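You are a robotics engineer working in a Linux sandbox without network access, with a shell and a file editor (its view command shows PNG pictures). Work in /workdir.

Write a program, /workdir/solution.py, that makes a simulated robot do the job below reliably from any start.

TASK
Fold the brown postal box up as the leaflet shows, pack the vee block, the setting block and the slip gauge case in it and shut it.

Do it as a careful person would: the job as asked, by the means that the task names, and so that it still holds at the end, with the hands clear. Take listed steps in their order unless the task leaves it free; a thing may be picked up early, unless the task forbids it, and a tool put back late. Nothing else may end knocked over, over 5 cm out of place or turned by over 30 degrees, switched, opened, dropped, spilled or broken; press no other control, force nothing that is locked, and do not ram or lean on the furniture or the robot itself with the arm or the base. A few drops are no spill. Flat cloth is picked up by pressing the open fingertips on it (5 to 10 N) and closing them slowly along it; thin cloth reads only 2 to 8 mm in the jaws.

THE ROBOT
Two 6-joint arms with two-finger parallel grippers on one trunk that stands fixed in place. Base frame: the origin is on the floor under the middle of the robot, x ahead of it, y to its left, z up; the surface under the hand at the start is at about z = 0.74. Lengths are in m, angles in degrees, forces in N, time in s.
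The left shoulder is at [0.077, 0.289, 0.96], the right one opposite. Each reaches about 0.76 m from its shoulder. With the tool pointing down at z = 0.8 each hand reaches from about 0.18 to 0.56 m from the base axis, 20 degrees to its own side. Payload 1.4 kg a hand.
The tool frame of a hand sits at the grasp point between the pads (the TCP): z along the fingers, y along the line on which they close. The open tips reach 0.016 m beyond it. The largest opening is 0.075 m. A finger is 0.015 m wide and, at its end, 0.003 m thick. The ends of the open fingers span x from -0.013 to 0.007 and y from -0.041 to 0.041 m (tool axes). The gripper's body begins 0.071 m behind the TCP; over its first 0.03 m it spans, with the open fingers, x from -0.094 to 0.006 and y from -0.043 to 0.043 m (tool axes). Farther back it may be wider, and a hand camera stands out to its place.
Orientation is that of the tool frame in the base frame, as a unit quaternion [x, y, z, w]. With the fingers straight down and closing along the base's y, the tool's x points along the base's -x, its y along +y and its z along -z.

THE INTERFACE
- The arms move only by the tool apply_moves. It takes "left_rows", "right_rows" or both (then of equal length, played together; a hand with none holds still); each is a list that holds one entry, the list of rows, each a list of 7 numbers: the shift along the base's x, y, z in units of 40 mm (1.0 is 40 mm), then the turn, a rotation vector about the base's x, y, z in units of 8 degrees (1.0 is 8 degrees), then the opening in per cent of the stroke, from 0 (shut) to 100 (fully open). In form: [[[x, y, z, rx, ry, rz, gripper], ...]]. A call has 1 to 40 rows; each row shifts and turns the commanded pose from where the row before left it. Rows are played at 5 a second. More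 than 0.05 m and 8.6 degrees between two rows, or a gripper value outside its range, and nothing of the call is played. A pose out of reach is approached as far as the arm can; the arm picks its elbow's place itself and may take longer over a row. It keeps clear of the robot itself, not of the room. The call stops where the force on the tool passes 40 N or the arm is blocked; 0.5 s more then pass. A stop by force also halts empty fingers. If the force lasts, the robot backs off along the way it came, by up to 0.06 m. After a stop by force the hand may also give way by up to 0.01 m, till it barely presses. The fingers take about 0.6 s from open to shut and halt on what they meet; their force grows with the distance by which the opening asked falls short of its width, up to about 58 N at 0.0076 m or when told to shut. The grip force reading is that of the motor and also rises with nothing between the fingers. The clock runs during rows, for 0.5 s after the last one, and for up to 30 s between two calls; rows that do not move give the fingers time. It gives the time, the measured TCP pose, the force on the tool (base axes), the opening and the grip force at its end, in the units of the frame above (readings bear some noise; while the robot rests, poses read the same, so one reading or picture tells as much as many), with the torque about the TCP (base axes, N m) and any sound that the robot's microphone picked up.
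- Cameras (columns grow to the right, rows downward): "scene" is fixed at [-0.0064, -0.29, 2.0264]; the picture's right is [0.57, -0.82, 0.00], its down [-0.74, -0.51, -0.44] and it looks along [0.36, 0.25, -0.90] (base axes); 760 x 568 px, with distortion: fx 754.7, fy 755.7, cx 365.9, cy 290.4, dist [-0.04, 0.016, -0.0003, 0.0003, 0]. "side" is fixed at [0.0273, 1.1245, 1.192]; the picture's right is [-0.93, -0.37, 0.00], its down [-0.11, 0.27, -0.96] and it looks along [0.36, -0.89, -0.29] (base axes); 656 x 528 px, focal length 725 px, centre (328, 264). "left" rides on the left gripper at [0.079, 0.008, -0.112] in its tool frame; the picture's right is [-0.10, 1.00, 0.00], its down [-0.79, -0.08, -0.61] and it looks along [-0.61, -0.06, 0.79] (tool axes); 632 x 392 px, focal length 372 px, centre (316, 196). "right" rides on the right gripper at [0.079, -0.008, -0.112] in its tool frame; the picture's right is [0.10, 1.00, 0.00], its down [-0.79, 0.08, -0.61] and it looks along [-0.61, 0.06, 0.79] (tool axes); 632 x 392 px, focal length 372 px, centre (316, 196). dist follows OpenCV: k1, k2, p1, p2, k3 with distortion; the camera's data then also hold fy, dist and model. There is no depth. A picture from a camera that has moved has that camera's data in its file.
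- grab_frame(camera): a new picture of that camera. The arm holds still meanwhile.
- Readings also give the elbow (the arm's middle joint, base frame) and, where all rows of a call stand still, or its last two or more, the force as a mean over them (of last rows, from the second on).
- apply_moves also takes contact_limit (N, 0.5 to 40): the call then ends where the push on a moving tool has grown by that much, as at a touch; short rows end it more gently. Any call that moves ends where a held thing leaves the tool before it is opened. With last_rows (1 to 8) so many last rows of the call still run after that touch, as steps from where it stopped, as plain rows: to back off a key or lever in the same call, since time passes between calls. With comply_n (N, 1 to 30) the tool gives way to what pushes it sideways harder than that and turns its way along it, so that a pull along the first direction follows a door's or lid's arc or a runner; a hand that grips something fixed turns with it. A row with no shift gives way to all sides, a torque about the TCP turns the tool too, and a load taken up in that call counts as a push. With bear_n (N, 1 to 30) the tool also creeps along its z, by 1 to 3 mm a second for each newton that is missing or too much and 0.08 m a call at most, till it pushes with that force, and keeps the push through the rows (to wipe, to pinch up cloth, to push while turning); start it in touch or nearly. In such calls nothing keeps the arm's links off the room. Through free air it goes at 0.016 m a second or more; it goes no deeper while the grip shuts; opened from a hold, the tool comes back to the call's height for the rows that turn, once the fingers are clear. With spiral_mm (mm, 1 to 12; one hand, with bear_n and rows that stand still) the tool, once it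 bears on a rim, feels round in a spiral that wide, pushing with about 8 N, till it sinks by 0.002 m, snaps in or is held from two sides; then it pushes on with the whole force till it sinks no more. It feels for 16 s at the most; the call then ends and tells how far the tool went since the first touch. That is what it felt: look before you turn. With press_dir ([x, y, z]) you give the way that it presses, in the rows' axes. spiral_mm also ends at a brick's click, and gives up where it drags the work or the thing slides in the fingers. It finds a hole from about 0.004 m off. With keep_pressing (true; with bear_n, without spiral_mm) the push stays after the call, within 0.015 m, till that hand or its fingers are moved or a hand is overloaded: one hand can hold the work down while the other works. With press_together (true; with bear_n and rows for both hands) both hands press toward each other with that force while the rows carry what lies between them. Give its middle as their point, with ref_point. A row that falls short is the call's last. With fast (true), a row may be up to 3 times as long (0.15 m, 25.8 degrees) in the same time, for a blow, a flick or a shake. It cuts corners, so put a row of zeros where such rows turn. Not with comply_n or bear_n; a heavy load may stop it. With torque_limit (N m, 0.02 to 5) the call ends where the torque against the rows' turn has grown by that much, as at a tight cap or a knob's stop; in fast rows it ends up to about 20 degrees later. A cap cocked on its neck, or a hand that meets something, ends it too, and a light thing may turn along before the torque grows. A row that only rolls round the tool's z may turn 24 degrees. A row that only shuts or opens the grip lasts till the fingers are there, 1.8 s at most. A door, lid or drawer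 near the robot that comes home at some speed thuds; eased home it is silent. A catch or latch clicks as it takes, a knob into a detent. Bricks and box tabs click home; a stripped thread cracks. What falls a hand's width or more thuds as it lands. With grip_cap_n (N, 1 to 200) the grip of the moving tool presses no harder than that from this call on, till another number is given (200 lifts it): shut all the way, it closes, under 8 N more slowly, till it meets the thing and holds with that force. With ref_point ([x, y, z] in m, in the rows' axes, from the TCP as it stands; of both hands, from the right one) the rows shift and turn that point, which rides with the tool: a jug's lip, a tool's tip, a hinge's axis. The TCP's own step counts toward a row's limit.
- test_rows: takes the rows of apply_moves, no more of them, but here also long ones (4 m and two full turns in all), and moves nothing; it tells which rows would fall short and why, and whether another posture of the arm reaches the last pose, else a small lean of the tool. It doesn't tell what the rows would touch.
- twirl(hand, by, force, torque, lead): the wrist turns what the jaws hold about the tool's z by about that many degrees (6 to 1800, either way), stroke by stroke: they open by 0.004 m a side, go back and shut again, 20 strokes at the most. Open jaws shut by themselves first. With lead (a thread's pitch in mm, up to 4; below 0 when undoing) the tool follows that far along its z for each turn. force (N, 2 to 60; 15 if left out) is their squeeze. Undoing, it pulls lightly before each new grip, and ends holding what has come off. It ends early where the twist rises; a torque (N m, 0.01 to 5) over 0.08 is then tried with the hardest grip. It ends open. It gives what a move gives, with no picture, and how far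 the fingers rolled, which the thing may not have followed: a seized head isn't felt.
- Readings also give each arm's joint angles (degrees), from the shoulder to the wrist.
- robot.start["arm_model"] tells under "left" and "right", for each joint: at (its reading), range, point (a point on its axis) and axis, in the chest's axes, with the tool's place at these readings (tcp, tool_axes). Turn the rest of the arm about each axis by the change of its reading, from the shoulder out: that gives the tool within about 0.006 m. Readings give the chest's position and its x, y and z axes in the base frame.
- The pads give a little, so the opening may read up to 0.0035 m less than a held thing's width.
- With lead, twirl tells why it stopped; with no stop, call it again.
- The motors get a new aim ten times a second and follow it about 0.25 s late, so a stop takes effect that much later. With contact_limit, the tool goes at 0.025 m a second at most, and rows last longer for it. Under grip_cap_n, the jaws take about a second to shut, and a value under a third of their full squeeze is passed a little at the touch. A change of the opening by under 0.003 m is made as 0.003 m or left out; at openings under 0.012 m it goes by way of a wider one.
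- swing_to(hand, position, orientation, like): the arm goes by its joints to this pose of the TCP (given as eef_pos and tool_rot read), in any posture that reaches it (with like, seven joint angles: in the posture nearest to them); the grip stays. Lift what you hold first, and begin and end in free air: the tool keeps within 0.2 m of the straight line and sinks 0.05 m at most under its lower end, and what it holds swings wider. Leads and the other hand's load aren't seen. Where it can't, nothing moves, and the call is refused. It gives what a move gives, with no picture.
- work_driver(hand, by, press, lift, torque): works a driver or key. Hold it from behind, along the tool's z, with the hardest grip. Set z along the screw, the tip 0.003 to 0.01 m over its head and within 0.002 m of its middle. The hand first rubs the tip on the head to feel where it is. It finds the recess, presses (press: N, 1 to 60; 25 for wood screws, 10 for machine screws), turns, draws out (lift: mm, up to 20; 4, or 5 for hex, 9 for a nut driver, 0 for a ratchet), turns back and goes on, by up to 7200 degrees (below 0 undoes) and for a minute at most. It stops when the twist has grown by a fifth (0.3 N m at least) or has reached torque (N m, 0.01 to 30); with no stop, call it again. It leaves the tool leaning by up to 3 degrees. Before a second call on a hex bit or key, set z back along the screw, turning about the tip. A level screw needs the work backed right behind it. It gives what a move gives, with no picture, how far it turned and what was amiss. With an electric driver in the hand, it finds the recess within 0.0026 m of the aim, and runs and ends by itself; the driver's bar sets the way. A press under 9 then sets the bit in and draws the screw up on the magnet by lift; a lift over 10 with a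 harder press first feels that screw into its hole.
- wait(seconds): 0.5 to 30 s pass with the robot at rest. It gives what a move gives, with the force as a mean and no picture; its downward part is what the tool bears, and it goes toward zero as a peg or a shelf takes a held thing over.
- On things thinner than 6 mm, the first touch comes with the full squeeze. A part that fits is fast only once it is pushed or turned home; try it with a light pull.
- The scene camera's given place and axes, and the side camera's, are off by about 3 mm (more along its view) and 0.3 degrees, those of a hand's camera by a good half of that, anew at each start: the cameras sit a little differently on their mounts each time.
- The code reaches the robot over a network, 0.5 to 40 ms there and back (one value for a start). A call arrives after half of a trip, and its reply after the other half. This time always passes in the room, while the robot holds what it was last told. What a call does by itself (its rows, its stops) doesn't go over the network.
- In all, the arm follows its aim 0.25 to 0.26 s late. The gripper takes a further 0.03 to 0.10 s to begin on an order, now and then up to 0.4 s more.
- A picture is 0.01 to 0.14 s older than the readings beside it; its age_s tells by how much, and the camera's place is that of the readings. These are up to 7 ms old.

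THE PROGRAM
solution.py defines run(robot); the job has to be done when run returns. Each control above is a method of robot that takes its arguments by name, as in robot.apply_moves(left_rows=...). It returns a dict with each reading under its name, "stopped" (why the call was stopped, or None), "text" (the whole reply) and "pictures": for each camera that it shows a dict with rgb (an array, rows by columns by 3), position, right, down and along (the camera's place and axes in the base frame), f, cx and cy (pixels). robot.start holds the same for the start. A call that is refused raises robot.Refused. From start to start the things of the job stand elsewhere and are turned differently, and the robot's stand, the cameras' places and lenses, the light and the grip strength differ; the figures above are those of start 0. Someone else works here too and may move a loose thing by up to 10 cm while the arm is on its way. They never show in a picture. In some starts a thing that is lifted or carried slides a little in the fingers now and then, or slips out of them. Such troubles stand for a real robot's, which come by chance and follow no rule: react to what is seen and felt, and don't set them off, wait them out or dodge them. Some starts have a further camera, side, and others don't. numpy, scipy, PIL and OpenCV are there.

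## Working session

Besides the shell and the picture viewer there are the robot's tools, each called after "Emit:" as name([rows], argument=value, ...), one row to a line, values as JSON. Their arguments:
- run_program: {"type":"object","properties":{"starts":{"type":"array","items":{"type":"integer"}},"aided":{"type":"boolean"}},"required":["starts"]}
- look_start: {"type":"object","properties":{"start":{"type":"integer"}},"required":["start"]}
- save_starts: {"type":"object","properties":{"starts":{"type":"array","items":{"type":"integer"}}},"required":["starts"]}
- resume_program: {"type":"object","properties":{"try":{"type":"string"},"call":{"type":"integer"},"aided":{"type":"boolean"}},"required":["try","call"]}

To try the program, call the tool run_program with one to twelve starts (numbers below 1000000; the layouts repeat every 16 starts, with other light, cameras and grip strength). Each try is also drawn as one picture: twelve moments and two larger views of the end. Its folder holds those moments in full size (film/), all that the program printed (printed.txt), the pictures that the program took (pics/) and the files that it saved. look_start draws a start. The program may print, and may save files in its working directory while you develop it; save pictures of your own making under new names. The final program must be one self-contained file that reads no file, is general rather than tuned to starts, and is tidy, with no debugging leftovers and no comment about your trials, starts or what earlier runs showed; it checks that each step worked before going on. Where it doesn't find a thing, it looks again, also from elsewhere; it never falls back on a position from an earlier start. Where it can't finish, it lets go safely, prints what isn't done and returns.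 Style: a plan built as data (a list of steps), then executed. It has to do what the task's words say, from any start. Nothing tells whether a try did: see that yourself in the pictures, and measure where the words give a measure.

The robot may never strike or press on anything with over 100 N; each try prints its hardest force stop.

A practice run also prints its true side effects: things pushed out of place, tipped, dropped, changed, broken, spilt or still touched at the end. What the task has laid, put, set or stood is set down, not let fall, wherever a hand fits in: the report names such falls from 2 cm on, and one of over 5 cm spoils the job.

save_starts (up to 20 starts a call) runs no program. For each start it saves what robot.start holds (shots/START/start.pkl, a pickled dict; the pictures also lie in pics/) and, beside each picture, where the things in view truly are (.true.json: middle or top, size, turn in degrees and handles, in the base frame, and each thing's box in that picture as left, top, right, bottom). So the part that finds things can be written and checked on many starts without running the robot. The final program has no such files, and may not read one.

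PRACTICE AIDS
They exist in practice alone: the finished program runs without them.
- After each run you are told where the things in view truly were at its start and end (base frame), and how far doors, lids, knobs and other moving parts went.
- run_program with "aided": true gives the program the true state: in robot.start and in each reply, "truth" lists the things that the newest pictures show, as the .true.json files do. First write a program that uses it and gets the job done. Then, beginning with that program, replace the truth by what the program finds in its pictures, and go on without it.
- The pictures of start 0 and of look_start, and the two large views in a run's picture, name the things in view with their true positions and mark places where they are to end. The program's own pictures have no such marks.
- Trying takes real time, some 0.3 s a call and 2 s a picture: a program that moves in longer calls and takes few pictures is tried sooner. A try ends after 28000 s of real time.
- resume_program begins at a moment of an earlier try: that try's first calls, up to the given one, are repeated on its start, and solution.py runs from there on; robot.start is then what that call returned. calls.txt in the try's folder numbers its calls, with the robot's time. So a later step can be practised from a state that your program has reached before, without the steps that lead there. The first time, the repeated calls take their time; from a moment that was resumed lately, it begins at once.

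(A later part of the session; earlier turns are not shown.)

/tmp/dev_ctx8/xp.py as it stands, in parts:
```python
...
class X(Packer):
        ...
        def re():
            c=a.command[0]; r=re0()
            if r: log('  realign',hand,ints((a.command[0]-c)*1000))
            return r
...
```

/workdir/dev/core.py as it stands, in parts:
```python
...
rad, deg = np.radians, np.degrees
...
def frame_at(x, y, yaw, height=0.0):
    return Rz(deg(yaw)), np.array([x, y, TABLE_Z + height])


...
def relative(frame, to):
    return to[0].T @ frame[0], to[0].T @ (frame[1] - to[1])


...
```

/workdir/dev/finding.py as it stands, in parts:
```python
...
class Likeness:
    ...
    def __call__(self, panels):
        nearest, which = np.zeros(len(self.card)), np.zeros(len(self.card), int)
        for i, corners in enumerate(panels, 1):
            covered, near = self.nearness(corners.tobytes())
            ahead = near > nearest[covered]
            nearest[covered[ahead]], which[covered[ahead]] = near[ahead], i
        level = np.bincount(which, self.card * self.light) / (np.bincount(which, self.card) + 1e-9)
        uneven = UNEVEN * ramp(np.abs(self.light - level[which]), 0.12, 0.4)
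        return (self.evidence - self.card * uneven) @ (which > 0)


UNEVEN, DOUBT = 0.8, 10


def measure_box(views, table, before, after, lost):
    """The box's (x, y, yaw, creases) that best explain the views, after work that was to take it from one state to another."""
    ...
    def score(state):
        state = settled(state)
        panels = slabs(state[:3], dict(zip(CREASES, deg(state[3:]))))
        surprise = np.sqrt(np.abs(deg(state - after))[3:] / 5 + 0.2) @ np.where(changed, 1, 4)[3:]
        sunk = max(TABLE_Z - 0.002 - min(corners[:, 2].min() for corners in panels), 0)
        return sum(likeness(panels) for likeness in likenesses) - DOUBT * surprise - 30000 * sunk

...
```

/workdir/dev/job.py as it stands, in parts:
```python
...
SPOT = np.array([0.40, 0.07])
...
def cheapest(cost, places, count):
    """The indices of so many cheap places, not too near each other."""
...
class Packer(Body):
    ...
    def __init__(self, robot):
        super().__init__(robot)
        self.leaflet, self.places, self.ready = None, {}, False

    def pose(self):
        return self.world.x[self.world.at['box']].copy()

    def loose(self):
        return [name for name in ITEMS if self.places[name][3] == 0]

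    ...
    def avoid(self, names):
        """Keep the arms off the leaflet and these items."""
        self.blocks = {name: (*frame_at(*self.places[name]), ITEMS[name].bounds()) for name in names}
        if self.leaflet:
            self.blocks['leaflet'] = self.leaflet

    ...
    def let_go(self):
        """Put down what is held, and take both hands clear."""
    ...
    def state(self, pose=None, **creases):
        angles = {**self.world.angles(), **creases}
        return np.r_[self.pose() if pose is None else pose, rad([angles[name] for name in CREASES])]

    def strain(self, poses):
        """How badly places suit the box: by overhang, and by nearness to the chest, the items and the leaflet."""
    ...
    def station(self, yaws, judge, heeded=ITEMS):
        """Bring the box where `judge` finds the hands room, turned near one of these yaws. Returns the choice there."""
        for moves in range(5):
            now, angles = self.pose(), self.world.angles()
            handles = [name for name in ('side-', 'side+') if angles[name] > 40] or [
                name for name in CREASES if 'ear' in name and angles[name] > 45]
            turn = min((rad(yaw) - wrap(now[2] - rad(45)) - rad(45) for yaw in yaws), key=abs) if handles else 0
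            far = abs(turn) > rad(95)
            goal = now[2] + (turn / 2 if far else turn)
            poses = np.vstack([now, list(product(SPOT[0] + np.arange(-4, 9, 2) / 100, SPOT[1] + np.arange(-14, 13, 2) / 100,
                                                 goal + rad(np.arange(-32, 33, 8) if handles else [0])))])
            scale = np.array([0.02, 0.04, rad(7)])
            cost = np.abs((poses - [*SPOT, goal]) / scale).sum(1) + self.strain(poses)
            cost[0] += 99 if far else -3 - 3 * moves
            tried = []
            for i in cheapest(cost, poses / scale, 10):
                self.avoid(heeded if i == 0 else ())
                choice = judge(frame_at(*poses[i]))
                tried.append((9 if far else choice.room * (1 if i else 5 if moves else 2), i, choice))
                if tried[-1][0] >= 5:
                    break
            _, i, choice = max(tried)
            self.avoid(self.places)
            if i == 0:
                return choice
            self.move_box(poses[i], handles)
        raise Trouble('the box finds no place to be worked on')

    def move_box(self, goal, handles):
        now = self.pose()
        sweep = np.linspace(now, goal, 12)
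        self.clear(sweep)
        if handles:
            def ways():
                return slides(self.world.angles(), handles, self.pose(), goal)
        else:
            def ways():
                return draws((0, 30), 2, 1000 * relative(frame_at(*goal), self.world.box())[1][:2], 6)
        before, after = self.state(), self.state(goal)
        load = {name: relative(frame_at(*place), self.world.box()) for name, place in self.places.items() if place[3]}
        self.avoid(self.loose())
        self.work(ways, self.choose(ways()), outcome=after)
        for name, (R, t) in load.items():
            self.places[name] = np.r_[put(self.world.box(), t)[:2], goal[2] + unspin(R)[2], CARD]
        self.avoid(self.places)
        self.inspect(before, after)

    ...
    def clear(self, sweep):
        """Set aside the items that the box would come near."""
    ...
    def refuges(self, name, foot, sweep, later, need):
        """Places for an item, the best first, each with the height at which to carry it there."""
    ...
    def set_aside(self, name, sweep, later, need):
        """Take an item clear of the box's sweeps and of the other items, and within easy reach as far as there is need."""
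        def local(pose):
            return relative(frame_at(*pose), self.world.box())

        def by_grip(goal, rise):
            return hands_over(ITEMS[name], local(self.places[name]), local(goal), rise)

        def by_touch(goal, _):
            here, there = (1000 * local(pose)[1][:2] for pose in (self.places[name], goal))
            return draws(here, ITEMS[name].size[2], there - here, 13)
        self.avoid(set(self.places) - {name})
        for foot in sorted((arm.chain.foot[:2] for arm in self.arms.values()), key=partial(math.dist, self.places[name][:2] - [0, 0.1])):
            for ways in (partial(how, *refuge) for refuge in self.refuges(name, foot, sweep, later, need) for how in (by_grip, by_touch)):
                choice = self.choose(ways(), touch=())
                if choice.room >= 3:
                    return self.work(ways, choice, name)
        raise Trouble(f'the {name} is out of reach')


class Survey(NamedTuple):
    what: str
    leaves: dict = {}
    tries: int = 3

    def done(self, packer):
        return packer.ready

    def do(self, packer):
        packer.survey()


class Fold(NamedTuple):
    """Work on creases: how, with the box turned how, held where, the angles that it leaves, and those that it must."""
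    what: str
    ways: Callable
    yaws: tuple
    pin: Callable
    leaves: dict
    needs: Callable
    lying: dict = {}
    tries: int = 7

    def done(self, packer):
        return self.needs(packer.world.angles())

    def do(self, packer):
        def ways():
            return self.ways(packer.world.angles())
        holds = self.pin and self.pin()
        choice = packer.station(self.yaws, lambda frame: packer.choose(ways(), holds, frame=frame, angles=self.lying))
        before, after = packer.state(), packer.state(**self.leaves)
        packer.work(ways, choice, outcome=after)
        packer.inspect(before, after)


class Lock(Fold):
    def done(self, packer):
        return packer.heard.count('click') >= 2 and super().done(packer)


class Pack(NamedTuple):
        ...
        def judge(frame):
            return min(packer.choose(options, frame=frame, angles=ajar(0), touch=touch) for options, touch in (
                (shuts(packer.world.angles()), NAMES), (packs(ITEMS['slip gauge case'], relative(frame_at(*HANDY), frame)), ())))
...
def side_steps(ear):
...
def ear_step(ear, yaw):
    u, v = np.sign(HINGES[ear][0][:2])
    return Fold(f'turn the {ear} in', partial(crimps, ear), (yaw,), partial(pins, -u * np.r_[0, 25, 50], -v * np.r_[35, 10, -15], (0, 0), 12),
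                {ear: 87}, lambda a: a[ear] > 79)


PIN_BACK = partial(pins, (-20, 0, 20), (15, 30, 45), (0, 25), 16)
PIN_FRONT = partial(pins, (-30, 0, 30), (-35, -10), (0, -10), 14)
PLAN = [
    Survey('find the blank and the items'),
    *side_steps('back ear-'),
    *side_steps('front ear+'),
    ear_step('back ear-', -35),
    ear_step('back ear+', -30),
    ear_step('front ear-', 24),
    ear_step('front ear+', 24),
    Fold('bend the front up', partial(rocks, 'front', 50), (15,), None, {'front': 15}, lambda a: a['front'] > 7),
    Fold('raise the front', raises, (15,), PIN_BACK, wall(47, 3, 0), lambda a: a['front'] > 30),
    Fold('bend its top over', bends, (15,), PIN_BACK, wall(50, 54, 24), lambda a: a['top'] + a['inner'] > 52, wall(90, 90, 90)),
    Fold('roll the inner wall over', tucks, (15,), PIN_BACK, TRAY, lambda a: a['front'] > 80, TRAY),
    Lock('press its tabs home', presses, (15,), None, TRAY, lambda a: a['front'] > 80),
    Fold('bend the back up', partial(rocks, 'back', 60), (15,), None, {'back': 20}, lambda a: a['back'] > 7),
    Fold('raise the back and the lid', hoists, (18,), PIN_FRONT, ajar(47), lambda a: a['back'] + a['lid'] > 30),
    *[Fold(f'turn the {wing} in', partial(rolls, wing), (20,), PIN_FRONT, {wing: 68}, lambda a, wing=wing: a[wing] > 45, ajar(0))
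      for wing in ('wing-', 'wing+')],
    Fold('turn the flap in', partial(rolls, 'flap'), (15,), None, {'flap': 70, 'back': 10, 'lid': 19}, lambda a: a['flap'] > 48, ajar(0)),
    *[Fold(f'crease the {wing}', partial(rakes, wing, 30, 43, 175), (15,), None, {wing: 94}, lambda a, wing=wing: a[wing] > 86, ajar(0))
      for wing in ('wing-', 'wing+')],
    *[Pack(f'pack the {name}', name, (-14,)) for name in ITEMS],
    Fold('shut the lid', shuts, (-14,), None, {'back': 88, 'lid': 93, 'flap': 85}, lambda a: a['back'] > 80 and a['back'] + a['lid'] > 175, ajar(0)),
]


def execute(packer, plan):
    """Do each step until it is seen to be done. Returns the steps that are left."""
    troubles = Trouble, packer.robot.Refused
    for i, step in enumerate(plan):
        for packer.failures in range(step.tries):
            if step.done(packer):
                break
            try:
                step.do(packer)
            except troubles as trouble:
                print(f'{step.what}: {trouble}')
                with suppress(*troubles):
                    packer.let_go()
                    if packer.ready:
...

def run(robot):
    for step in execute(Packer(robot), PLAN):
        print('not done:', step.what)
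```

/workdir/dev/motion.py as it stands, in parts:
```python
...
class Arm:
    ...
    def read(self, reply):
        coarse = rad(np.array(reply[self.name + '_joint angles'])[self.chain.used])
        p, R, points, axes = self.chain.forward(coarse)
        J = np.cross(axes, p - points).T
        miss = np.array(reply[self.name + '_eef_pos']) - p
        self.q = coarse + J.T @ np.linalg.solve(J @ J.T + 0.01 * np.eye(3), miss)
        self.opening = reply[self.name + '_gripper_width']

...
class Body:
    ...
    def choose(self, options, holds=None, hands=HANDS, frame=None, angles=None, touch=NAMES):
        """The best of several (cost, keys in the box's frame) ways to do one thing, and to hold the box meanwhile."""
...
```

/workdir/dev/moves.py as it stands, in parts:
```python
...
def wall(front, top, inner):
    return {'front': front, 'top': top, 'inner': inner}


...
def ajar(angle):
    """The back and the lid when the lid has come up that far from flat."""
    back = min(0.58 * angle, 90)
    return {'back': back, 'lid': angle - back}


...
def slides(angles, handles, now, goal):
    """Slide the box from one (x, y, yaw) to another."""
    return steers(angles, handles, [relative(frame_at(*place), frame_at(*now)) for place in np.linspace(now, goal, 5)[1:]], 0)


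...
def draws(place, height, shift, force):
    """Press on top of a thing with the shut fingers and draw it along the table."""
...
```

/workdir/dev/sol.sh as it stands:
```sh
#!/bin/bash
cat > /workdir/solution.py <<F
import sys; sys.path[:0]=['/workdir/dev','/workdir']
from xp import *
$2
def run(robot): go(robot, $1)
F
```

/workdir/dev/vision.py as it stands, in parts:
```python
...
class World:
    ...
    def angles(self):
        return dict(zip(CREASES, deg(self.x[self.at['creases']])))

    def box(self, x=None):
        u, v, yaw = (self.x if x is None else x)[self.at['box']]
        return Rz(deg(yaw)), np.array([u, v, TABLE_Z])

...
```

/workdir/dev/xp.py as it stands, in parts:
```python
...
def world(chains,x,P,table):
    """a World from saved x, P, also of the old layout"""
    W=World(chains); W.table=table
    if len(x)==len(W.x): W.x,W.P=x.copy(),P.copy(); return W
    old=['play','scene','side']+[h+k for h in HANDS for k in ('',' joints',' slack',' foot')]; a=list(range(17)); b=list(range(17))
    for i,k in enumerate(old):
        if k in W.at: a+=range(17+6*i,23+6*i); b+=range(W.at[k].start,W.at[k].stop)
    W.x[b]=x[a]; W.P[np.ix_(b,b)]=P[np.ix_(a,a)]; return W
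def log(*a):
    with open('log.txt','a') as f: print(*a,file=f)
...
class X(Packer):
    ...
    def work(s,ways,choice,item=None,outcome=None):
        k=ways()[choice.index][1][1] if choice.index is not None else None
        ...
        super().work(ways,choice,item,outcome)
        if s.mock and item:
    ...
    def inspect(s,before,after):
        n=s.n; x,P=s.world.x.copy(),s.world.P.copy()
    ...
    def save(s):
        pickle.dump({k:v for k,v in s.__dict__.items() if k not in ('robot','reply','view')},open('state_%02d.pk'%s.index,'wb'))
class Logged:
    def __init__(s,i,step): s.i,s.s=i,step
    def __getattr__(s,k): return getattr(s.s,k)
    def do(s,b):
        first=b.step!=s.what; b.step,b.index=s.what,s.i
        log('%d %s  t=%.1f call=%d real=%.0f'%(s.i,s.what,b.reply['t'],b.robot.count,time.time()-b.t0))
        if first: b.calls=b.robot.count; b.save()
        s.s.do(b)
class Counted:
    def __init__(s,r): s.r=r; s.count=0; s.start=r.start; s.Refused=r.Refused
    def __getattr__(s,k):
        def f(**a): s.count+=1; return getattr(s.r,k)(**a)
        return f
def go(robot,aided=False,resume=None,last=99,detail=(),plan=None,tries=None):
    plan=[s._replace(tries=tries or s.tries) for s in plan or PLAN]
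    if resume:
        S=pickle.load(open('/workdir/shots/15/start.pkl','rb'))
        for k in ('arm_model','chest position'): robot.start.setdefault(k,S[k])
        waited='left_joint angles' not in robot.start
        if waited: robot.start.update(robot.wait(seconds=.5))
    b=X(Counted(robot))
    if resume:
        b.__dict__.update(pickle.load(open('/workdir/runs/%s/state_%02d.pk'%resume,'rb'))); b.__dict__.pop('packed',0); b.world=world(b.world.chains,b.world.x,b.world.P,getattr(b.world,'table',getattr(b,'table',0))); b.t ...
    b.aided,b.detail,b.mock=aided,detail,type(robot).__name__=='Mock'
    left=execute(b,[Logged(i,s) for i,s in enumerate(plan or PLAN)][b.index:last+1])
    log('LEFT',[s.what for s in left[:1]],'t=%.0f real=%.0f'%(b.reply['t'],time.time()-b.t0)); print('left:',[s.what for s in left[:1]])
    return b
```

```bash
cd /workdir && python3 - <<'E'
import re,glob,collections
D=collections.defaultdict(list)
for d in sorted(glob.glob('runs/08[4-9]*')+glob.glob('runs/090*')):
    step=None
    try: L=open(d+'/log.txt').read().split('\n')
    except: continue
    for l in L:
        m=re.match(r'(\d+) (.*?)  t=',l)
        if m: step=m[2]
        m=re.search(r'Fold.do.ways (\w+) room (-?\d+) merit (-?\d+).*,(-?\d+)\)',l)
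        if m: D[step].append(f'{m[2]}/{int(m[3])-100}@{(int(m[4])+180)%360-180}')
for k,v in D.items(): print(k,' '.join(v[-12:]))
E
cat dev/feas.py; cat dev/mock.py | head -60
```

```text
bend its top over 17/6@23 17/7@24 18/10@23 20/6@23 20/3@22 20/4@22 16/3@22 16/3@22 16/2@22 16/1@22 16/10@24 18/7@23
roll the inner wall over 17/6@23 17/2@23 17/4@23 17/2@23 17/2@23 17/2@23 18/6@24 18/6@24 18/2@24 18/4@22 18/6@23 18/6@23
press its tabs home 16/12@14 16/12@14 17/12@14 18/14@13 19/15@13 14/14@21 15/14@22 20/11@22 17/10@23 32/11@23 29/11@15 12/11@16
bend the back up 25/14@22 23/14@22 17/16@23 25/16@23 24/16@23
raise the back and the lid 18/8@23 18/8@22 16/8@23 18/8@23 18/8@24
turn the wing- in 11/1@23 11/7@22 8/4@23 5/-5@23 5/-3@24
turn the wing+ in 15/7@24 16/14@25 17/10@20 14/6@20 17/6@25
turn the flap in 17/11@24 15/9@25 15/13@20 20/14@21 14/11@26
crease the wing- 17/15@22 20/16@23 20/16@25 17/15@23 17/15@23 19/16@16
crease the wing+ 8/7@22 11/10@23 11/10@25 7/3@14 6/3@24 9/8@15
shut the lid 18/10@-13 26/11@-13 20/10@-14 19/10@-13 18/10@-13 17/11@-13 15/12@-13 16/11@-10 18/12@-14
lift the back ear- 13/-1@-59 21/9@138 22/7@138 13/4@-47 13/2@-45 17/9@135 15/3@-74 14/4@-55 18/12@156 18/10@156 13/4@-47 13/4@-54
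haul the side- up 17/9@124 13/6@-47 16/10@138 21/9@-45 18/9@135 13/1@-74 20/9@-54 16/3@126 22/9@-53
fold the side- over 26/16@124 24/16@-47 24/16@138 28/16@-45 18/16@135 16/8@-55 30/16@-54 21/15@126 26/16@-53
crease the side- 16/16@126 22/16@-47 19/16@139 27/16@-44 21/15@136 19/8@-55 27/16@-54 16/12@127 22/13@126 24/16@-53
lift the front ear+ 18/5@139 18/11@-44 14/1@126 21/6@-54 21/5@-54 21/9@-54 22/8@-54 13/1@126 15/10@-53 21/8@-53 21/5@-53 21/6@-53
haul the side+ up 19/9@126 16/10@-46 17/5@139 16/10@-44 20/9@126 21/9@-54 16/4@-54 19/9@126 16/4@-53
fold the side+ over 20/16@129 17/12@-46 17/16@140 18/12@-45 24/12@127 27/10@126 21/12@-53 21/15@-54 21/16@128 23/12@-52
crease the side+ 17/16@140 15/12@-45 28/12@126 16/15@-54 27/16@-55 19/16@128 16/15@127 18/13@125 11/9@123 25/11@124 16/12@-51 15/8@-54
turn the back ear- in 19/10@-35 22/9@-34 18/9@-35 18/8@-35 17/9@-36 4/-10@45 6/-3@-2 9/-7@-2 5/-5@-2 8/-5@-2 17/9@-35 23/9@-35
turn the back ear+ in 13/7@-18 16/1@-31 15/3@-34 12/5@-35 16/3@-34 15/2@-33 16/4@-14 17/4@-36 18/3@-35 5/-4@2 18/3@-35
turn the front ear- in 16/6@23 11/5@23 9/0@24 10/-3@24 5/-4@24 5/-7@24 16/9@23 13/0@23 12/5@24 9/3@23 13/1@23
turn the front ear+ in 17/3@23 17/3@23 15/4@24 17/3@24 3/-14@24 16/4@23 17/3@24 19/3@23
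bend the front up 30/16@23 28/16@23 23/16@23 16/16@24 24/16@23 24/16@23 30/16@24 18/16@23
raise the front 16/9@22 16/7@23 15/6@23 16/4@24 16/5@23 16/6@23 16/7@24 16/7@23
"""feasibility tables: feas(dict name->(options,pins,angles))"""
import sys,os; os.environ['OPENBLAS_NUM_THREADS']='1'; sys.path[:0]=['/workdir','/workdir/dev']
from mock import Mock
from xp import *
from multiprocessing import get_context
G={}
def one(z):
    return [G['b'].choose(o,p,frame=frame_at(z[0],z[1],rad(z[2])),angles=a,touch=t[0] if t else NAMES) for o,p,a,*t in G['M'].values()]
def feas(M,places=((.37,.05),(.40,.05),(.43,.05)),yaws=range(-130,200,20)):
    G.update(b=X(Mock(9)),M=M); G['b'].world.table=np.array([[.2,-.5],[1,-.5],[1,.5],[.2,.5]]); Z=[(x,y,w) for w in yaws for x,y in places]
    with get_context('fork').Pool(2) as p: R=p.map(one,Z)
    print(places,list(M))
    for i,w in enumerate(yaws):
        print('%4d'%w,' | '.join(' '.join('..' if c.merit<=0 else c.hand[0]+str(int(np.clip((c.merit-96)/2,0,9))) for c in r) for r in R[i*len(places):(i+1)*len(places)]))
"""kinematic dry run: python3 dev/mock.py START..."""
import sys,os; os.environ['OPENBLAS_NUM_THREADS']='1'; sys.path[:0]=['/workdir','/workdir/dev']
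from util import start,truth
from core import *
import vision,motion,job,xp
cv2.setNumThreads(1)
motion.LAG=motion.LAG*1e-3
vision.World.fit=lambda *a:1
vision.World.fit_mount=lambda *a:None
for n in ('pinched','gripped','set_down','trim','feel'): setattr(motion.Body,n,lambda s,h:None)
def survey(s):
    v=s.view('scene',s.robot.start); s.map_room([v]); s.world.reset(slice(0,3),xp.tthing(s.truth),[.001]*3)
    for hand in sorted(HANDS, key=lambda hand: -abs(s.measured(hand).tip[1])): s.park(hand)
    s.view=lambda *a:v; s.locate(*job.ITEMS); s.ready=True
xp.X.survey=survey
class Mock:
    class Refused(Exception): pass
    def __init__(s,n):
        s.start=start(n); s.T=list(truth(n).values()); s.start['truth']=s.T; s.state=dict(s.start); s.t=0;s.calls=0
        for k,nm in enumerate(job.ITEMS):
            if nm not in truth(n): s.T.append(dict(name=nm,centre=[.42,-.27,.75],yaw=10))
        s.ch={h:Chain(s.start['arm_model'][h],np.array(s.start['chest position'])) for h in HANDS}
        s.pose={h:s.ch[h].forward(s.ch[h].q0)[:2] for h in HANDS}
    def rep(s):
        s.calls+=1
        for h in HANDS:
            q,_=s.ch[h].inverse(*s.pose[h]); j=np.zeros(7); j[s.ch[h].used]=deg(q)
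            s.state[h+'_joint angles']=list(j); s.state[h+'_eef_pos']=list(s.pose[h][0])
        s.state['t']=s.t; s.state['text']='heard: click, click'
        return dict(s.state)
    def apply_moves(s,left_rows=None,right_rows=None,**k):
        for h,rows in (('left',left_rows),('right',right_rows)):
            for r in (rows[0] if rows else []):
                p,R=s.pose[h]; s.pose[h]=(p+np.array(r[:3])*.04,spin(rad(np.array(r[3:6])*8))@R); s.state[h+'_gripper_width']=r[6]*.00075
        s.t+=.5+.2*len((left_rows or right_rows)[0])
        return s.rep()
    def swing_to(s,**k): raise s.Refused()
    def wait(s,seconds): s.t+=seconds; return s.rep()
    def grab_frame(s,camera): return dict(pictures=s.start['pictures'],truth=s.T)
def one(n):
    d=f'/tmp/mock/{n}'; os.makedirs(d,exist_ok=True); os.chdir(d); open('log.txt','w')
    try: xp.go(Mock(n))
    except Exception:
        import traceback; xp.log(traceback.format_exc()[-900:])
    return open('log.txt').read()
if __name__=='__main__':
    from multiprocessing import get_context
    N=list(map(int,sys.argv[1:]))
    with get_context('fork').Pool(2) as p: R=p.map(one,N,1)
    for n,r in zip(N,R):
        if len(N)==1: print(r)
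        else: print(n,'moves',r.count('move_box'),'aside',r.count('by_grip'),r.count('by_touch'),'tight',[l.split('room')[1][:25] for l in r.split('\n') if re.search(r'room (-\w+|[0-2]) ',l)][:3],'|',[l for l in r.split('\n') if ': ' in l][:2],r.strip().split('\n')[-1])
```

```bash
cd /workdir && python3 - <<'E'
import re
def sub(f,a,b,n=1):
    s=open(f).read(); assert s.count(a)>=1,(f,a); open(f,'w').write(s.replace(a,b) if n==0 else s.replace(a,b,n))
J='dev/job.py'
sub(J,"""            cost = np.abs((poses - [*SPOT, goal]) / scale).sum(1) + self.strain(poses)
            cost[0] += 99 if far else -3 - 3 * moves
            tried = []
            for i in cheapest(cost, poses / scale, 10):
                self.avoid(heeded if i == 0 else ())
                choice = judge(frame_at(*poses[i]))
                tried.append((9 if far else choice.room * (1 if i else 5 if moves else 2), i, choice))
                if tried[-1][0] >= 5:
                    break
""","""            cost = np.abs((poses - [*SPOT, goal]) / scale).sum(1) + np.maximum(self.strain(poses), self.strain((poses + now) / 2))
            cost[0] += 99 if far else -3 - 3 * moves
            tried = []
            for i in cheapest(cost, poses / scale, 10):
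                self.avoid(heeded if i == 0 else ())
                choice = judge(frame_at(*poses[i]))
                worth = choice.merit + (0 if i else 3 + 5 * moves)
                tried.append((worth - cost[i] / 2, i, choice))
                if far or worth >= 100:
                    break
""")
sub(J,"""        now = self.pose()
        sweep = np.linspace(now, goal, 12)
        self.clear(sweep)
        if handles:
            def ways():
                return slides(self.world.angles(), handles, self.pose(), goal)
        else:
            def ways():
                return draws((0, 30), 2, 1000 * relative(frame_at(*goal), self.world.box())[1][:2], 6)
        before, after = self.state(), self.state(goal)
        load = {name: relative(frame_at(*place), self.world.box()) for name, place in self.places.items() if place[3]}
        self.avoid(self.loose())
        self.work(ways, self.choose(ways()), outcome=after)
""","""        \"\"\"Slide the box to a goal, or as far towards it as a hand can.\"\"\"
        def by_grip(goal):
            return slides(self.world.angles(), handles, self.pose(), goal)

        def by_touch(goal):
            return draws((0, 30), 2, 1000 * relative(frame_at(*goal), self.world.box())[1][:2], 6)
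        now = self.pose()
        self.clear(np.linspace(now, goal, 12))
        self.avoid(self.loose())
        load = {name: relative(frame_at(*place), self.world.box()) for name, place in self.places.items() if place[3]}
        for how, goal in [(by_grip, goal), (by_grip, (now + goal) / 2)] * bool(handles) + [(by_touch, np.r_[goal[:2], now[2]])] * (not load):
            choice = self.choose(how(goal))
            if choice.room > 0:
                break
        before, after = self.state(), self.state(goal)
        self.work(partial(how, goal), choice, outcome=after)
""")
sub(J,"""            for ways in (partial(how, *refuge) for refuge in self.refuges(name, foot, sweep, later, need) for how in (by_grip, by_touch)):
                choice = self.choose(ways(), touch=())
                if choice.room >= 3:
                    return self.work(ways, choice, name)
""","""            for goal, rise in self.refuges(name, foot, sweep, later, need):
                for ways in [partial(by_grip, goal, rise)] + [partial(by_touch, goal)] * (rise < 10):
                    choice = self.choose(ways(), touch=())
                    if choice.room >= 3:
                        return self.work(ways, choice, name)
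""")
sub(J,"def by_touch(goal, _):","def by_touch(goal):")
sub(J,"self.leaflet, self.places, self.ready = None, {}, False","self.leaflet, self.places, self.ready, self.attempts = None, {}, False, Counter()")
sub(J,"""    leaves: dict = {}
    tries: int = 3
""","""    leaves: dict = {}
    relies: tuple = ()
    tries: int = 3
""")
sub(J,"""    lying: dict = {}
    tries: int = 7
""","""    lying: dict = {}
    relies: tuple = ()
    tries: int = 8
""")
sub(J,"""    leaves: dict = {}
    tries: int = 10
""","""    leaves: dict = {}
    relies: tuple = ()
    tries: int = 10
""")
sub(J,"return packer.heard.count('click') >= 2 and super().done(packer)","return packer.attempts[self.what] >= (1 if packer.heard.count('click') >= 2 else 4) and super().done(packer)")
s=open(J).read()
a=s.index("PIN_BACK = "); b=s.index("def run(robot)")
s=s[:a]+'''PIN_BACK = partial(pins, (-20, 0, 20), (15, 30, 45), (0, 25), 16)
PIN_FRONT = partial(pins, (-30, 0, 30), (-35, -10), (0, -10), 14)
EARS = [ear_step('back ear-', -35), ear_step('back ear+', -30), ear_step('front ear-', 24), ear_step('front ear+', 24)]
FRONT = [
    Fold('bend the front up', partial(rocks, 'front', 50), (15,), None, {'front': 15}, lambda a: a['front'] > 7),
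    Fold('raise the front', raises, (15,), PIN_BACK, wall(47, 3, 0), lambda a: a['front'] > 30),
    Fold('bend its top over', bends, (15,), PIN_BACK, wall(50, 54, 24), lambda a: a['top'] + a['inner'] > 52, wall(90, 90, 90)),
    Fold('roll the inner wall over', tucks, (15,), PIN_BACK, TRAY, lambda a: a['front'] > 80, TRAY, EARS)]
LID = [
    *[Fold(f'turn the {wing} in', partial(rolls, wing), (20,), PIN_FRONT, {wing: 68}, lambda a, wing=wing: a[wing] > 45, ajar(0))
      for wing in ('wing-', 'wing+')],
    Fold('turn the flap in', partial(rolls, 'flap'), (15,), None, {'flap': 70, 'back': 10, 'lid': 19}, lambda a: a['flap'] > 48, ajar(0)),
    *[Fold(f'crease the {wing}', partial(rakes, wing, 30, 43, 175), (15,), None, {wing: 94}, lambda a, wing=wing: a[wing] > 86, ajar(0))
      for wing in ('wing-', 'wing+')]]
PLAN = [
    Survey('find the blank and the items'),
    *side_steps('back ear-'),
    *side_steps('front ear+'),
    *EARS,
    *FRONT,
    Lock('press its tabs home', presses, (15,), None, TRAY, lambda a: a['front'] > 80, relies=FRONT),
    Fold('bend the back up', partial(rocks, 'back', 60), (15,), None, {'back': 20}, lambda a: a['back'] > 7),
    Fold('raise the back and the lid', hoists, (18,), PIN_FRONT, ajar(47), lambda a: a['back'] + a['lid'] > 30),
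    *LID,
    *[Pack(f'pack the {name}', name, (-14,)) for name in ITEMS],
    Fold('shut the lid', shuts, (-14,), None, {'back': 88, 'lid': 93, 'flap': 85},
         lambda a: a['back'] > 80 and a['back'] + a['lid'] > 175, ajar(0), LID),
]


def attempt(packer, step):
    troubles = Trouble, packer.robot.Refused
    packer.failures = packer.attempts[step.what]
    packer.attempts[step.what] += 1
    try:
        step.do(packer)
    except troubles as trouble:
        print(f'{step.what}: {trouble}')
        with suppress(*troubles):
            packer.let_go()
            if packer.ready:
                packer.inspect(packer.state(), packer.state(**step.leaves))


def execute(packer, plan):
    """Do each step until it is seen to be done; before a new try, mend what it relies on. Returns the steps that are left."""
    for i, step in enumerate(plan):
        while not step.done(packer):
            if packer.attempts[step.what] >= step.tries:
                return plan[i:]
            if packer.attempts[step.what]:
                execute(packer, step.relies)
            attempt(packer, step)
    return []


'''+s[b:]
open(J,'w').write(s)
sub('dev/finding.py',"""        return sum(likeness(panels) for likeness in likenesses) - DOUBT * surprise - 30000 * sunk""","""        overbent = np.maximum(np.abs(deg(state[3:]) - 27) - 77, 0).sum()
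        return sum(likeness(panels) for likeness in likenesses) - 10 * (surprise + overbent) - 30000 * sunk""")
sub('dev/finding.py',"UNEVEN, DOUBT = 0.8, 10\n\n\n","")
sub('dev/finding.py',"UNEVEN * ramp","0.8 * ramp")
X='dev/xp.py'
s=open(X).read()
a=s.index("class Logged:"); b=s.index("class Counted:")
s=s[:a]+'''_attempt=job.attempt
def attempt(b,step):
    i=[s.what for s in PLAN].index(step.what); b.step,b.index=step.what,i
    log('%d %s  t=%.1f call=%d real=%.0f'%(i,step.what,b.reply['t'],b.robot.count,time.time()-b.t0))
    if not b.attempts[step.what]: b.calls=b.robot.count; b.save()
    _attempt(b,step)
job.attempt=attempt
'''+s[b:]
s=s.replace("left=execute(b,[Logged(i,s) for i,s in enumerate(plan or PLAN)][b.index:last+1])","left=execute(b,plan[b.index:last+1])")
open(X,'w').write(s)
E
head -22 dev/core.py; sed -i "s/for n in ('pinched','gripped','set_down','trim','feel')/for n in ('pinched','gripped','set_down','trim','feel','borne')/" dev/mock.py
```

```text
import math
import re
from contextlib import suppress
from functools import lru_cache, partial
from itertools import product
from typing import Callable, NamedTuple

import cv2
import numpy as np
from scipy.sparse.csgraph import dijkstra
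from scipy.spatial.distance import cdist
from scipy.spatial.transform import Rotation
from scipy.ndimage import map_coordinates

HANDS = ('left', 'right')
CAMERAS = ('scene', *HANDS)
TABLE_Z = 0.74
CARD = 0.003
TIP = 0.016
STROKE = 0.075
UP = np.array([0.0, 0.0, 1.0])
DOWN = np.diag([-1.0, 1.0, -1.0])
```

```bash
cd /workdir && sed -i 's/^from contextlib import suppress/from collections import Counter\nfrom contextlib import suppress/' dev/core.py && time python3 dev/mock.py 5 6 1 13 && dev/sol.sh ""
```

```text
left: []
left: []
left: []
left: []
5 moves 5 aside 7 1 tight [] | [] LEFT [] t=843 real=45
6 moves 4 aside 4 1 tight [] | [] LEFT [] t=782 real=45
1 moves 5 aside 6 1 tight [] | [] LEFT [] t=821 real=47
13 moves 5 aside 5 1 tight [] | [] LEFT [] t=792 real=45
real	1m32.587s
user	2m45.202s
sys	0m9.911s
```

Emit:
run_program(starts=[1,4,5,6], aided=true)

```text
start 1: the program ran to its end; ended at 1230 s after 551 calls; force stops 0; side effects: none; picture: runs/100_start1/film.png
truly, at the start (base frame, m): brown postal box middle [0.343, 0.082, 0.741], turned 138.0 degrees; vee block middle [0.474, 0.008, 0.752], turned 50.0 degrees; brown postal box inside top [0.342, 0.08, 0.743], turned 138.0 degrees; setting block middle [0.447, -0.17, 0.75], turned 129.0 degrees; slip gauge case middle [0.571, -0.044, 0.751], turned 41.0 degrees; brown postal box left lid wing middle [0.291, -0.112, 0.741], turned to 0.0 degrees (shut 90.0, open 0.0); brown postal box right side middle [0.268, 0.149, 0.741], turned to 0.0 degrees (shut 90.0, open 0.0); brown postal box left back ear middle [0.358, -0.052, 0.741], turned to 0.0 degrees (shut 90.0, open 0.0); brown postal box right front ear middle [0.329, 0.217, 0.741], turned to 0.0 degrees (shut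 90.0, open 0.0); brown postal box front wall middle [0.403, 0.149, 0.741], turned to -0.0 degrees (shut 90.0, open 0.0); brown postal box right back ear middle [0.208, 0.082, 0.741], turned to 0.0 degrees (shut 90.0, open 0.0); brown postal box lid middle [0.225, -0.05, 0.741], turned to -0.0 degrees (shut 90.0, open 0.0); brown postal box back wall middle [0.282, 0.014, 0.741], turned to -0.0 degrees (shut 90.0, open 0.0); brown postal box wall top middle [0.418, 0.166, 0.741], turned to 0.0 degrees (shut 90.0, open 0.0); brown postal box lid flap middle [0.171, -0.11, 0.741], turned to -0.0 degrees (shut 90.0, open 0.0); brown postal box inner wall middle [0.433, 0.182, 0.741], turned to 0.0 degrees (shut 90.0, open 0.0)
truly, at the end (base frame, m): brown postal box middle [0.399, 0.075, 0.741], turned -14.0 degrees; vee block middle [0.428, 0.04, 0.755], turned 76.0 degrees; brown postal box inside top [0.399, 0.077, 0.743], turned -14.0 degrees; slip gauge case middle [0.405, 0.104, 0.754], turned -13.0 degrees; brown postal box left back ear middle [0.357, 0.156, 0.76], turned to 89.3 degrees (shut 90.0, open 0.0); box leaflet middle [0.606, 0.417, 0.873], turned -43.0 degrees; brown postal box back wall middle [0.416, 0.145, 0.761], turned to 86.9 degrees (shut 90.0, open 0.0); brown postal box left lid wing middle [0.326, 0.098, 0.762], turned to 91.7 degrees (shut 90.0, open 0.0); brown postal box left side middle [0.32, 0.094, 0.761], turned to 90.3 degrees (shut 90.0, open 0.0); brown postal box right back ear middle [0.473, 0.127, 0.76], turned to 89.2 degrees (shut 90.0, open 0.0); brown postal box wall top middle [0.382, 0.008, 0.779], turned to 90.1 degrees (shut 90.0, open 0.0); brown postal box lid middle [0.4, 0.082, 0.776], turned to 95.6 degrees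 (shut 90.0, open 0.0); brown postal box front wall middle [0.382, 0.005, 0.761], turned to 89.2 degrees (shut 90.0, open 0.0); brown postal box left front ear middle [0.326, 0.022, 0.76], turned to 89.5 degrees (shut 90.0, open 0.0); brown postal box inner wall middle [0.383, 0.012, 0.761], turned to 88.8 degrees (shut 90.0, open 0.0); brown postal box lid flap middle [0.384, 0.016, 0.759], turned to 83.7 degrees (shut 90.0, open 0.0)
truly, parts that move: brown postal box left lid wing turns from 90 (shut) to 0 (open) degrees: 0 at the start, -0.1 to 172 on the way, 91.7 at the end; brown postal box right side turns from 90 (shut) to 0 (open) degrees: 0 at the start, 0 to 163.2 on the way, 89.6 at the end; brown postal box left back ear turns from 90 (shut) to 0 (open) degrees: 0 at the start, -78.8 to 89.3 on the way, 89.3 at the end; brown postal box right front ear turns from 90 (shut) to 0 (open) degrees: 0 at the start, -78.8 to 89.5 on the way, 89.5 at the end; brown postal box front wall turns from 90 (shut) to 0 (open) degrees: -0 at the start, -0 to 90 on the way, 89.2 at the end; brown postal box right back ear turns from 90 (shut) to 0 (open) degrees: 0 at the start, -78.8 to 89.2 on the way, 89.2 at the end; brown postal box lid turns from 90 (shut) to 0 (open) degrees: -0 at the start, -1.5 to 95.6 on the way, 95.6 at the end; brown postal box back wall turns from 90 (shut) to 0 (open) degrees: -0 at the start, -0.2 to 90.7 on the way, 86.9 at the end
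left: []

start 4: the program ran to its end; ended at 1122 s after 526 calls; force stops 38, the hardest at 63 N; side effects: green bench is still touched; picture: runs/100_start4/film.png
truly, at the start (base frame, m): brown postal box middle [0.377, 0.148, 0.741], turned -55.0 degrees; vee block middle [0.652, -0.135, 0.752], turned -51.0 degrees; brown postal box inside top [0.378, 0.149, 0.743], turned -55.0 degrees; setting block middle [0.594, -0.062, 0.75], turned -152.0 degrees; slip gauge case middle [0.717, -0.023, 0.751], turned 67.0 degrees; brown postal box left front ear middle [0.244, 0.177, 0.741], turned to 0.0 degrees (shut 90.0, open 0.0); brown postal box left side middle [0.319, 0.23, 0.741], turned to 0.0 degrees (shut 90.0, open 0.0); brown postal box front wall middle [0.303, 0.096, 0.741], turned to -0.0 degrees (shut 90.0, open 0.0); brown postal box wall top middle [0.284, 0.083, 0.741], turned to 0.0 degrees (shut 90.0, open 0.0); brown postal box inner wall middle [0.266, 0.07, 0.741], turned to 0.0 degrees (shut 90.0, open 0.0); brown postal box left back ear middle [0.393, 0.282, 0.741], turned to 0.0 degrees (shut 90.0, open 0.0); brown postal box back wall middle [0.451, 0.2, 0.741], turned to -0.0 degrees (shut 90.0, open 0.0); brown postal box right front ear middle [0.36, 0.013, 0.741], turned to 0.0 degrees (shut 90.0, open 0.0); brown postal box right side middle [0.435, 0.066, 0.741], turned to 0.0 degrees (shut 90.0, open 0.0); brown postal box right back ear middle [0.508, 0.118, 0.741], turned to 0.0 degrees (shut 90.0, open 0.0); brown postal box left lid wing middle [0.471, 0.326, 0.741], turned to 0.0 degrees (shut 90.0, open 0.0)
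truly, at the end (base frame, m): brown postal box middle [0.449, 0.085, 0.741], turned -13.0 degrees; vee block middle [0.484, 0.059, 0.755], turned -101.0 degrees; brown postal box inside top [0.449, 0.087, 0.743], turned -13.0 degrees; setting block middle [0.41, 0.068, 0.753], turned 167.0 degrees; slip gauge case middle [0.703, -0.034, 0.751], turned 66.0 degrees; brown postal box right front ear middle [0.489, 0.005, 0.76], turned to 89.5 degrees (shut 90.0, open 0.0); brown postal box right side middle [0.528, 0.067, 0.761], turned to 89.8 degrees (shut 90.0, open 0.0); brown postal box left lid wing middle [0.409, 0.252, 0.812], turned to 89.2 degrees (shut 90.0, open 0.0); brown postal box lid flap middle [0.497, 0.291, 0.85], turned to 66.3 degrees (shut 90.0, open 0.0); brown postal box wall top middle [0.433, 0.019, 0.779], turned to 89.7 degrees (shut 90.0, open 0.0); brown postal box front wall middle [0.432, 0.015, 0.761], turned to 89.2 degrees (shut 90.0, open 0.0); brown postal box inner wall middle [0.434, 0.022, 0.761], turned to 89.3 degrees (shut 90.0, open 0.0); brown postal box right back ear middle [0.523, 0.14, 0.76], turned to 84.0 degrees (shut 90.0, open 0.0); brown postal box lid middle [0.485, 0.24, 0.799], turned to 0.1 degrees (shut 90.0, open 0.0); brown postal box right lid wing middle [0.558, 0.217, 0.812], turned to 93.2 degrees (shut 90.0, open 0.0); brown postal box left front ear middle [0.376, 0.032, 0.76], turned to 89.5 degrees (shut 90.0, open 0.0)
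truly, parts that move: brown postal box left front ear turns from 90 (shut) to 0 (open) degrees: 0 at the start, -78.7 to 89.8 on the way, 89.5 at the end; brown postal box left side turns from 90 (shut) to 0 (open) degrees: 0 at the start, -0.2 to 162.9 on the way, 90 at the end; brown postal box front wall turns from 90 (shut) to 0 (open) degrees: -0 at the start, -0 to 90.4 on the way, 89.2 at the end; brown postal box wall top turns from 90 (shut) to 0 (open) degrees: 0 at the start, 0 to 97 on the way, 89.7 at the end; brown postal box inner wall turns from 90 (shut) to 0 (open) degrees: 0 at the start, 0 to 110.8 on the way, 89.3 at the end; brown postal box left back ear turns from 90 (shut) to 0 (open) degrees: 0 at the start, -78.8 to 88.7 on the way, 85.6 at the end; brown postal box back wall turns from 90 (shut) to 0 (open) degrees: -0 at the start, -0.2 to 79.4 on the way, 33.5 at the end; brown postal box right front ear turns from 90 (shut) to 0 (open) degrees: 0 at the start, -78.4 to 89.8 on the way, 89.5 at the end
left: ['pack the slip gauge case']

start 5: the program ran to its end; ended at 1237 s after 554 calls; force stops 0; side effects: none; picture: runs/100_start5/film.png
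truly, at the start (base frame, m): brown postal box middle [0.327, 0.159, 0.741], turned 156.0 degrees; vee block middle [0.552, 0.074, 0.752], turned 115.0 degrees; brown postal box inside top [0.326, 0.157, 0.743], turned 156.0 degrees; setting block middle [0.387, -0.158, 0.75], turned -143.0 degrees; slip gauge case middle [0.68, 0.029, 0.751], turned -40.0 degrees; brown postal box lid middle [0.255, -0.002, 0.741], turned to -0.0 degrees (shut 90.0, open 0.0); brown postal box lid flap middle [0.223, -0.076, 0.741], turned to 0.0 degrees (shut 90.0, open 0.0); brown postal box left lid wing middle [0.338, -0.041, 0.741], turned to 0.0 degrees (shut 90.0, open 0.0); brown postal box right lid wing middle [0.171, 0.033, 0.741], turned to 0.0 degrees (shut 90.0, open 0.0); brown postal box back wall middle [0.29, 0.076, 0.741], turned to -0.0 degrees (shut 90.0, open 0.0); brown postal box left back ear middle [0.382, 0.036, 0.741], turned to 0.0 degrees (shut 90.0, open 0.0); brown postal box right back ear middle [0.199, 0.117, 0.741], turned to 0.0 degrees (shut 90.0, open 0.0); brown postal box right side middle [0.235, 0.2, 0.741], turned to 0.0 degrees (shut 90.0, open 0.0); brown postal box right front ear middle [0.272, 0.284, 0.741], turned to 0.0 degrees (shut 90.0, open 0.0); brown postal box front wall middle [0.364, 0.242, 0.741], turned to -0.0 degrees (shut 90.0, open 0.0); brown postal box wall top middle [0.373, 0.262, 0.741], turned to -0.0 degrees (shut 90.0, open 0.0)
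truly, at the end (base frame, m): brown postal box middle [0.399, 0.073, 0.741], turned -13.0 degrees; vee block middle [0.427, 0.04, 0.755], turned 77.0 degrees; brown postal box inside top [0.4, 0.074, 0.743], turned -13.0 degrees; setting block middle [0.361, 0.058, 0.753], turned 169.0 degrees; slip gauge case middle [0.413, 0.103, 0.754], turned -13.0 degrees; box leaflet middle [0.566, 0.438, 0.873], turned -69.0 degrees; brown postal box left back ear middle [0.356, 0.153, 0.76], turned to 89.2 degrees (shut 90.0, open 0.0); brown postal box back wall middle [0.415, 0.143, 0.761], turned to 86.9 degrees (shut 90.0, open 0.0); brown postal box left lid wing middle [0.326, 0.094, 0.762], turned to 92.1 degrees (shut 90.0, open 0.0); brown postal box left side middle [0.32, 0.091, 0.761], turned to 89.8 degrees (shut 90.0, open 0.0); brown postal box lid middle [0.401, 0.079, 0.777], turned to 95.5 degrees (shut 90.0, open 0.0); brown postal box wall top middle [0.384, 0.006, 0.779], turned to 89.9 degrees (shut 90.0, open 0.0); brown postal box front wall middle [0.383, 0.002, 0.761], turned to 89.2 degrees (shut 90.0, open 0.0); brown postal box left front ear middle [0.327, 0.019, 0.76], turned to 89.5 degrees (shut 90.0, open 0.0); brown postal box inner wall middle [0.385, 0.009, 0.761], turned to 89.0 degrees (shut 90.0, open 0.0); brown postal box lid flap middle [0.386, 0.014, 0.759], turned to 83.8 degrees (shut 90.0, open 0.0)
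truly, parts that move: brown postal box lid turns from 90 (shut) to 0 (open) degrees: -0 at the start, -0.9 to 95.5 on the way, 95.5 at the end; brown postal box lid flap turns from 90 (shut) to 0 (open) degrees: 0 at the start, -3.5 to 94.6 on the way, 83.8 at the end; brown postal box left lid wing turns from 90 (shut) to 0 (open) degrees: 0 at the start, 0 to 172 on the way, 92.1 at the end; brown postal box right lid wing turns from 90 (shut) to 0 (open) degrees: 0 at the start, 0 to 172 on the way, 92.5 at the end; brown postal box back wall turns from 90 (shut) to 0 (open) degrees: -0 at the start, -0.2 to 90.7 on the way, 86.9 at the end; brown postal box left back ear turns from 90 (shut) to 0 (open) degrees: 0 at the start, -44.6 to 90.1 on the way, 89.2 at the end; brown postal box right back ear turns from 90 (shut) to 0 (open) degrees: 0 at the start, -39.3 to 89.2 on the way, 89.2 at the end; brown postal box right side turns from 90 (shut) to 0 (open) degrees: 0 at the start, 0 to 152.3 on the way, 89.4 at the end
left: []

start 6: the program ran to its end; ended at 1145 s after 511 calls; force stops 0; side effects: none; picture: runs/100_start6/film.png
truly, at the start (base frame, m): brown postal box middle [0.359, 0.158, 0.741], turned -47.0 degrees; vee block middle [0.534, 0.017, 0.752], turned -32.0 degrees; brown postal box inside top [0.36, 0.159, 0.743], turned -47.0 degrees; setting block middle [0.544, -0.197, 0.75], turned 86.0 degrees; slip gauge case middle [0.636, 0.139, 0.751], turned 136.0 degrees; brown postal box left side middle [0.29, 0.232, 0.741], turned to 0.0 degrees (shut 90.0, open 0.0); brown postal box left front ear middle [0.223, 0.169, 0.741], turned to 0.0 degrees (shut 90.0, open 0.0); brown postal box right front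 ear middle [0.36, 0.022, 0.741], turned to 0.0 degrees (shut 90.0, open 0.0); brown postal box inner wall middle [0.26, 0.066, 0.741], turned to 0.0 degrees (shut 90.0, open 0.0); brown postal box front wall middle [0.292, 0.096, 0.741], turned to -0.0 degrees (shut 90.0, open 0.0); brown postal box wall top middle [0.276, 0.081, 0.741], turned to 0.0 degrees (shut 90.0, open 0.0); brown postal box left back ear middle [0.357, 0.293, 0.741], turned to 0.0 degrees (shut 90.0, open 0.0); brown postal box back wall middle [0.425, 0.22, 0.741], turned to -0.0 degrees (shut 90.0, open 0.0); brown postal box right side middle [0.427, 0.084, 0.741], turned to 0.0 degrees (shut 90.0, open 0.0); brown postal box left lid wing middle [0.428, 0.346, 0.741], turned to 0.0 degrees (shut 90.0, open 0.0); brown postal box right back ear middle [0.493, 0.146, 0.741], turned to 0.0 degrees (shut 90.0, open 0.0)
truly, at the end (base frame, m): brown postal box middle [0.401, 0.091, 0.741], turned -14.0 degrees; vee block middle [0.427, 0.06, 0.755], turned -103.0 degrees; brown postal box inside top [0.402, 0.093, 0.743], turned -14.0 degrees; setting block middle [0.364, 0.074, 0.753], turned -13.0 degrees; slip gauge case middle [0.412, 0.128, 0.754], turned 166.0 degrees; brown postal box left back ear middle [0.36, 0.171, 0.76], turned to 91.0 degrees (shut 90.0, open 0.0); box leaflet middle [0.583, 0.497, 0.873], turned -49.0 degrees; brown postal box back wall middle [0.419, 0.161, 0.761], turned to 88.0 degrees (shut 90.0, open 0.0); brown postal box left lid wing middle [0.328, 0.114, 0.762], turned to 92.6 degrees (shut 90.0, open 0.0); brown postal box left side middle [0.322, 0.111, 0.761], turned to 89.4 degrees (shut 90.0, open 0.0); brown postal box lid middle [0.403, 0.097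, 0.777], turned to 94.4 degrees (shut 90.0, open 0.0); brown postal box right back ear middle [0.476, 0.142, 0.76], turned to 91.0 degrees (shut 90.0, open 0.0); brown postal box wall top middle [0.385, 0.024, 0.779], turned to 89.9 degrees (shut 90.0, open 0.0); brown postal box front wall middle [0.384, 0.021, 0.761], turned to 89.2 degrees (shut 90.0, open 0.0); brown postal box left front ear middle [0.328, 0.039, 0.761], turned to 89.5 degrees (shut 90.0, open 0.0); brown postal box inner wall middle [0.386, 0.028, 0.761], turned to 89.0 degrees (shut 90.0, open 0.0)
truly, parts that move: brown postal box left side turns from 90 (shut) to 0 (open) degrees: 0 at the start, 0 to 153.7 on the way, 89.4 at the end; brown postal box left front ear turns from 90 (shut) to 0 (open) degrees: 0 at the start, -42.8 to 95.3 on the way, 89.5 at the end; brown postal box right front ear turns from 90 (shut) to 0 (open) degrees: 0 at the start, -35.3 to 90 on the way, 89.5 at the end; brown postal box inner wall turns from 90 (shut) to 0 (open) degrees: 0 at the start, 0 to 103.1 on the way, 89 at the end; brown postal box front wall turns from 90 (shut) to 0 (open) degrees: -0 at the start, -0 to 89.8 on the way, 89.2 at the end; brown postal box wall top turns from 90 (shut) to 0 (open) degrees: 0 at the start, 0 to 96.8 on the way, 89.9 at the end; brown postal box left back ear turns from 90 (shut) to 0 (open) degrees: 0 at the start, -46 to 91 on the way, 91 at the end; brown postal box back wall turns from 90 (shut) to 0 (open) degrees: -0 at the start, -0.3 to 90.7 on the way, 88 at the end
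left: []
```

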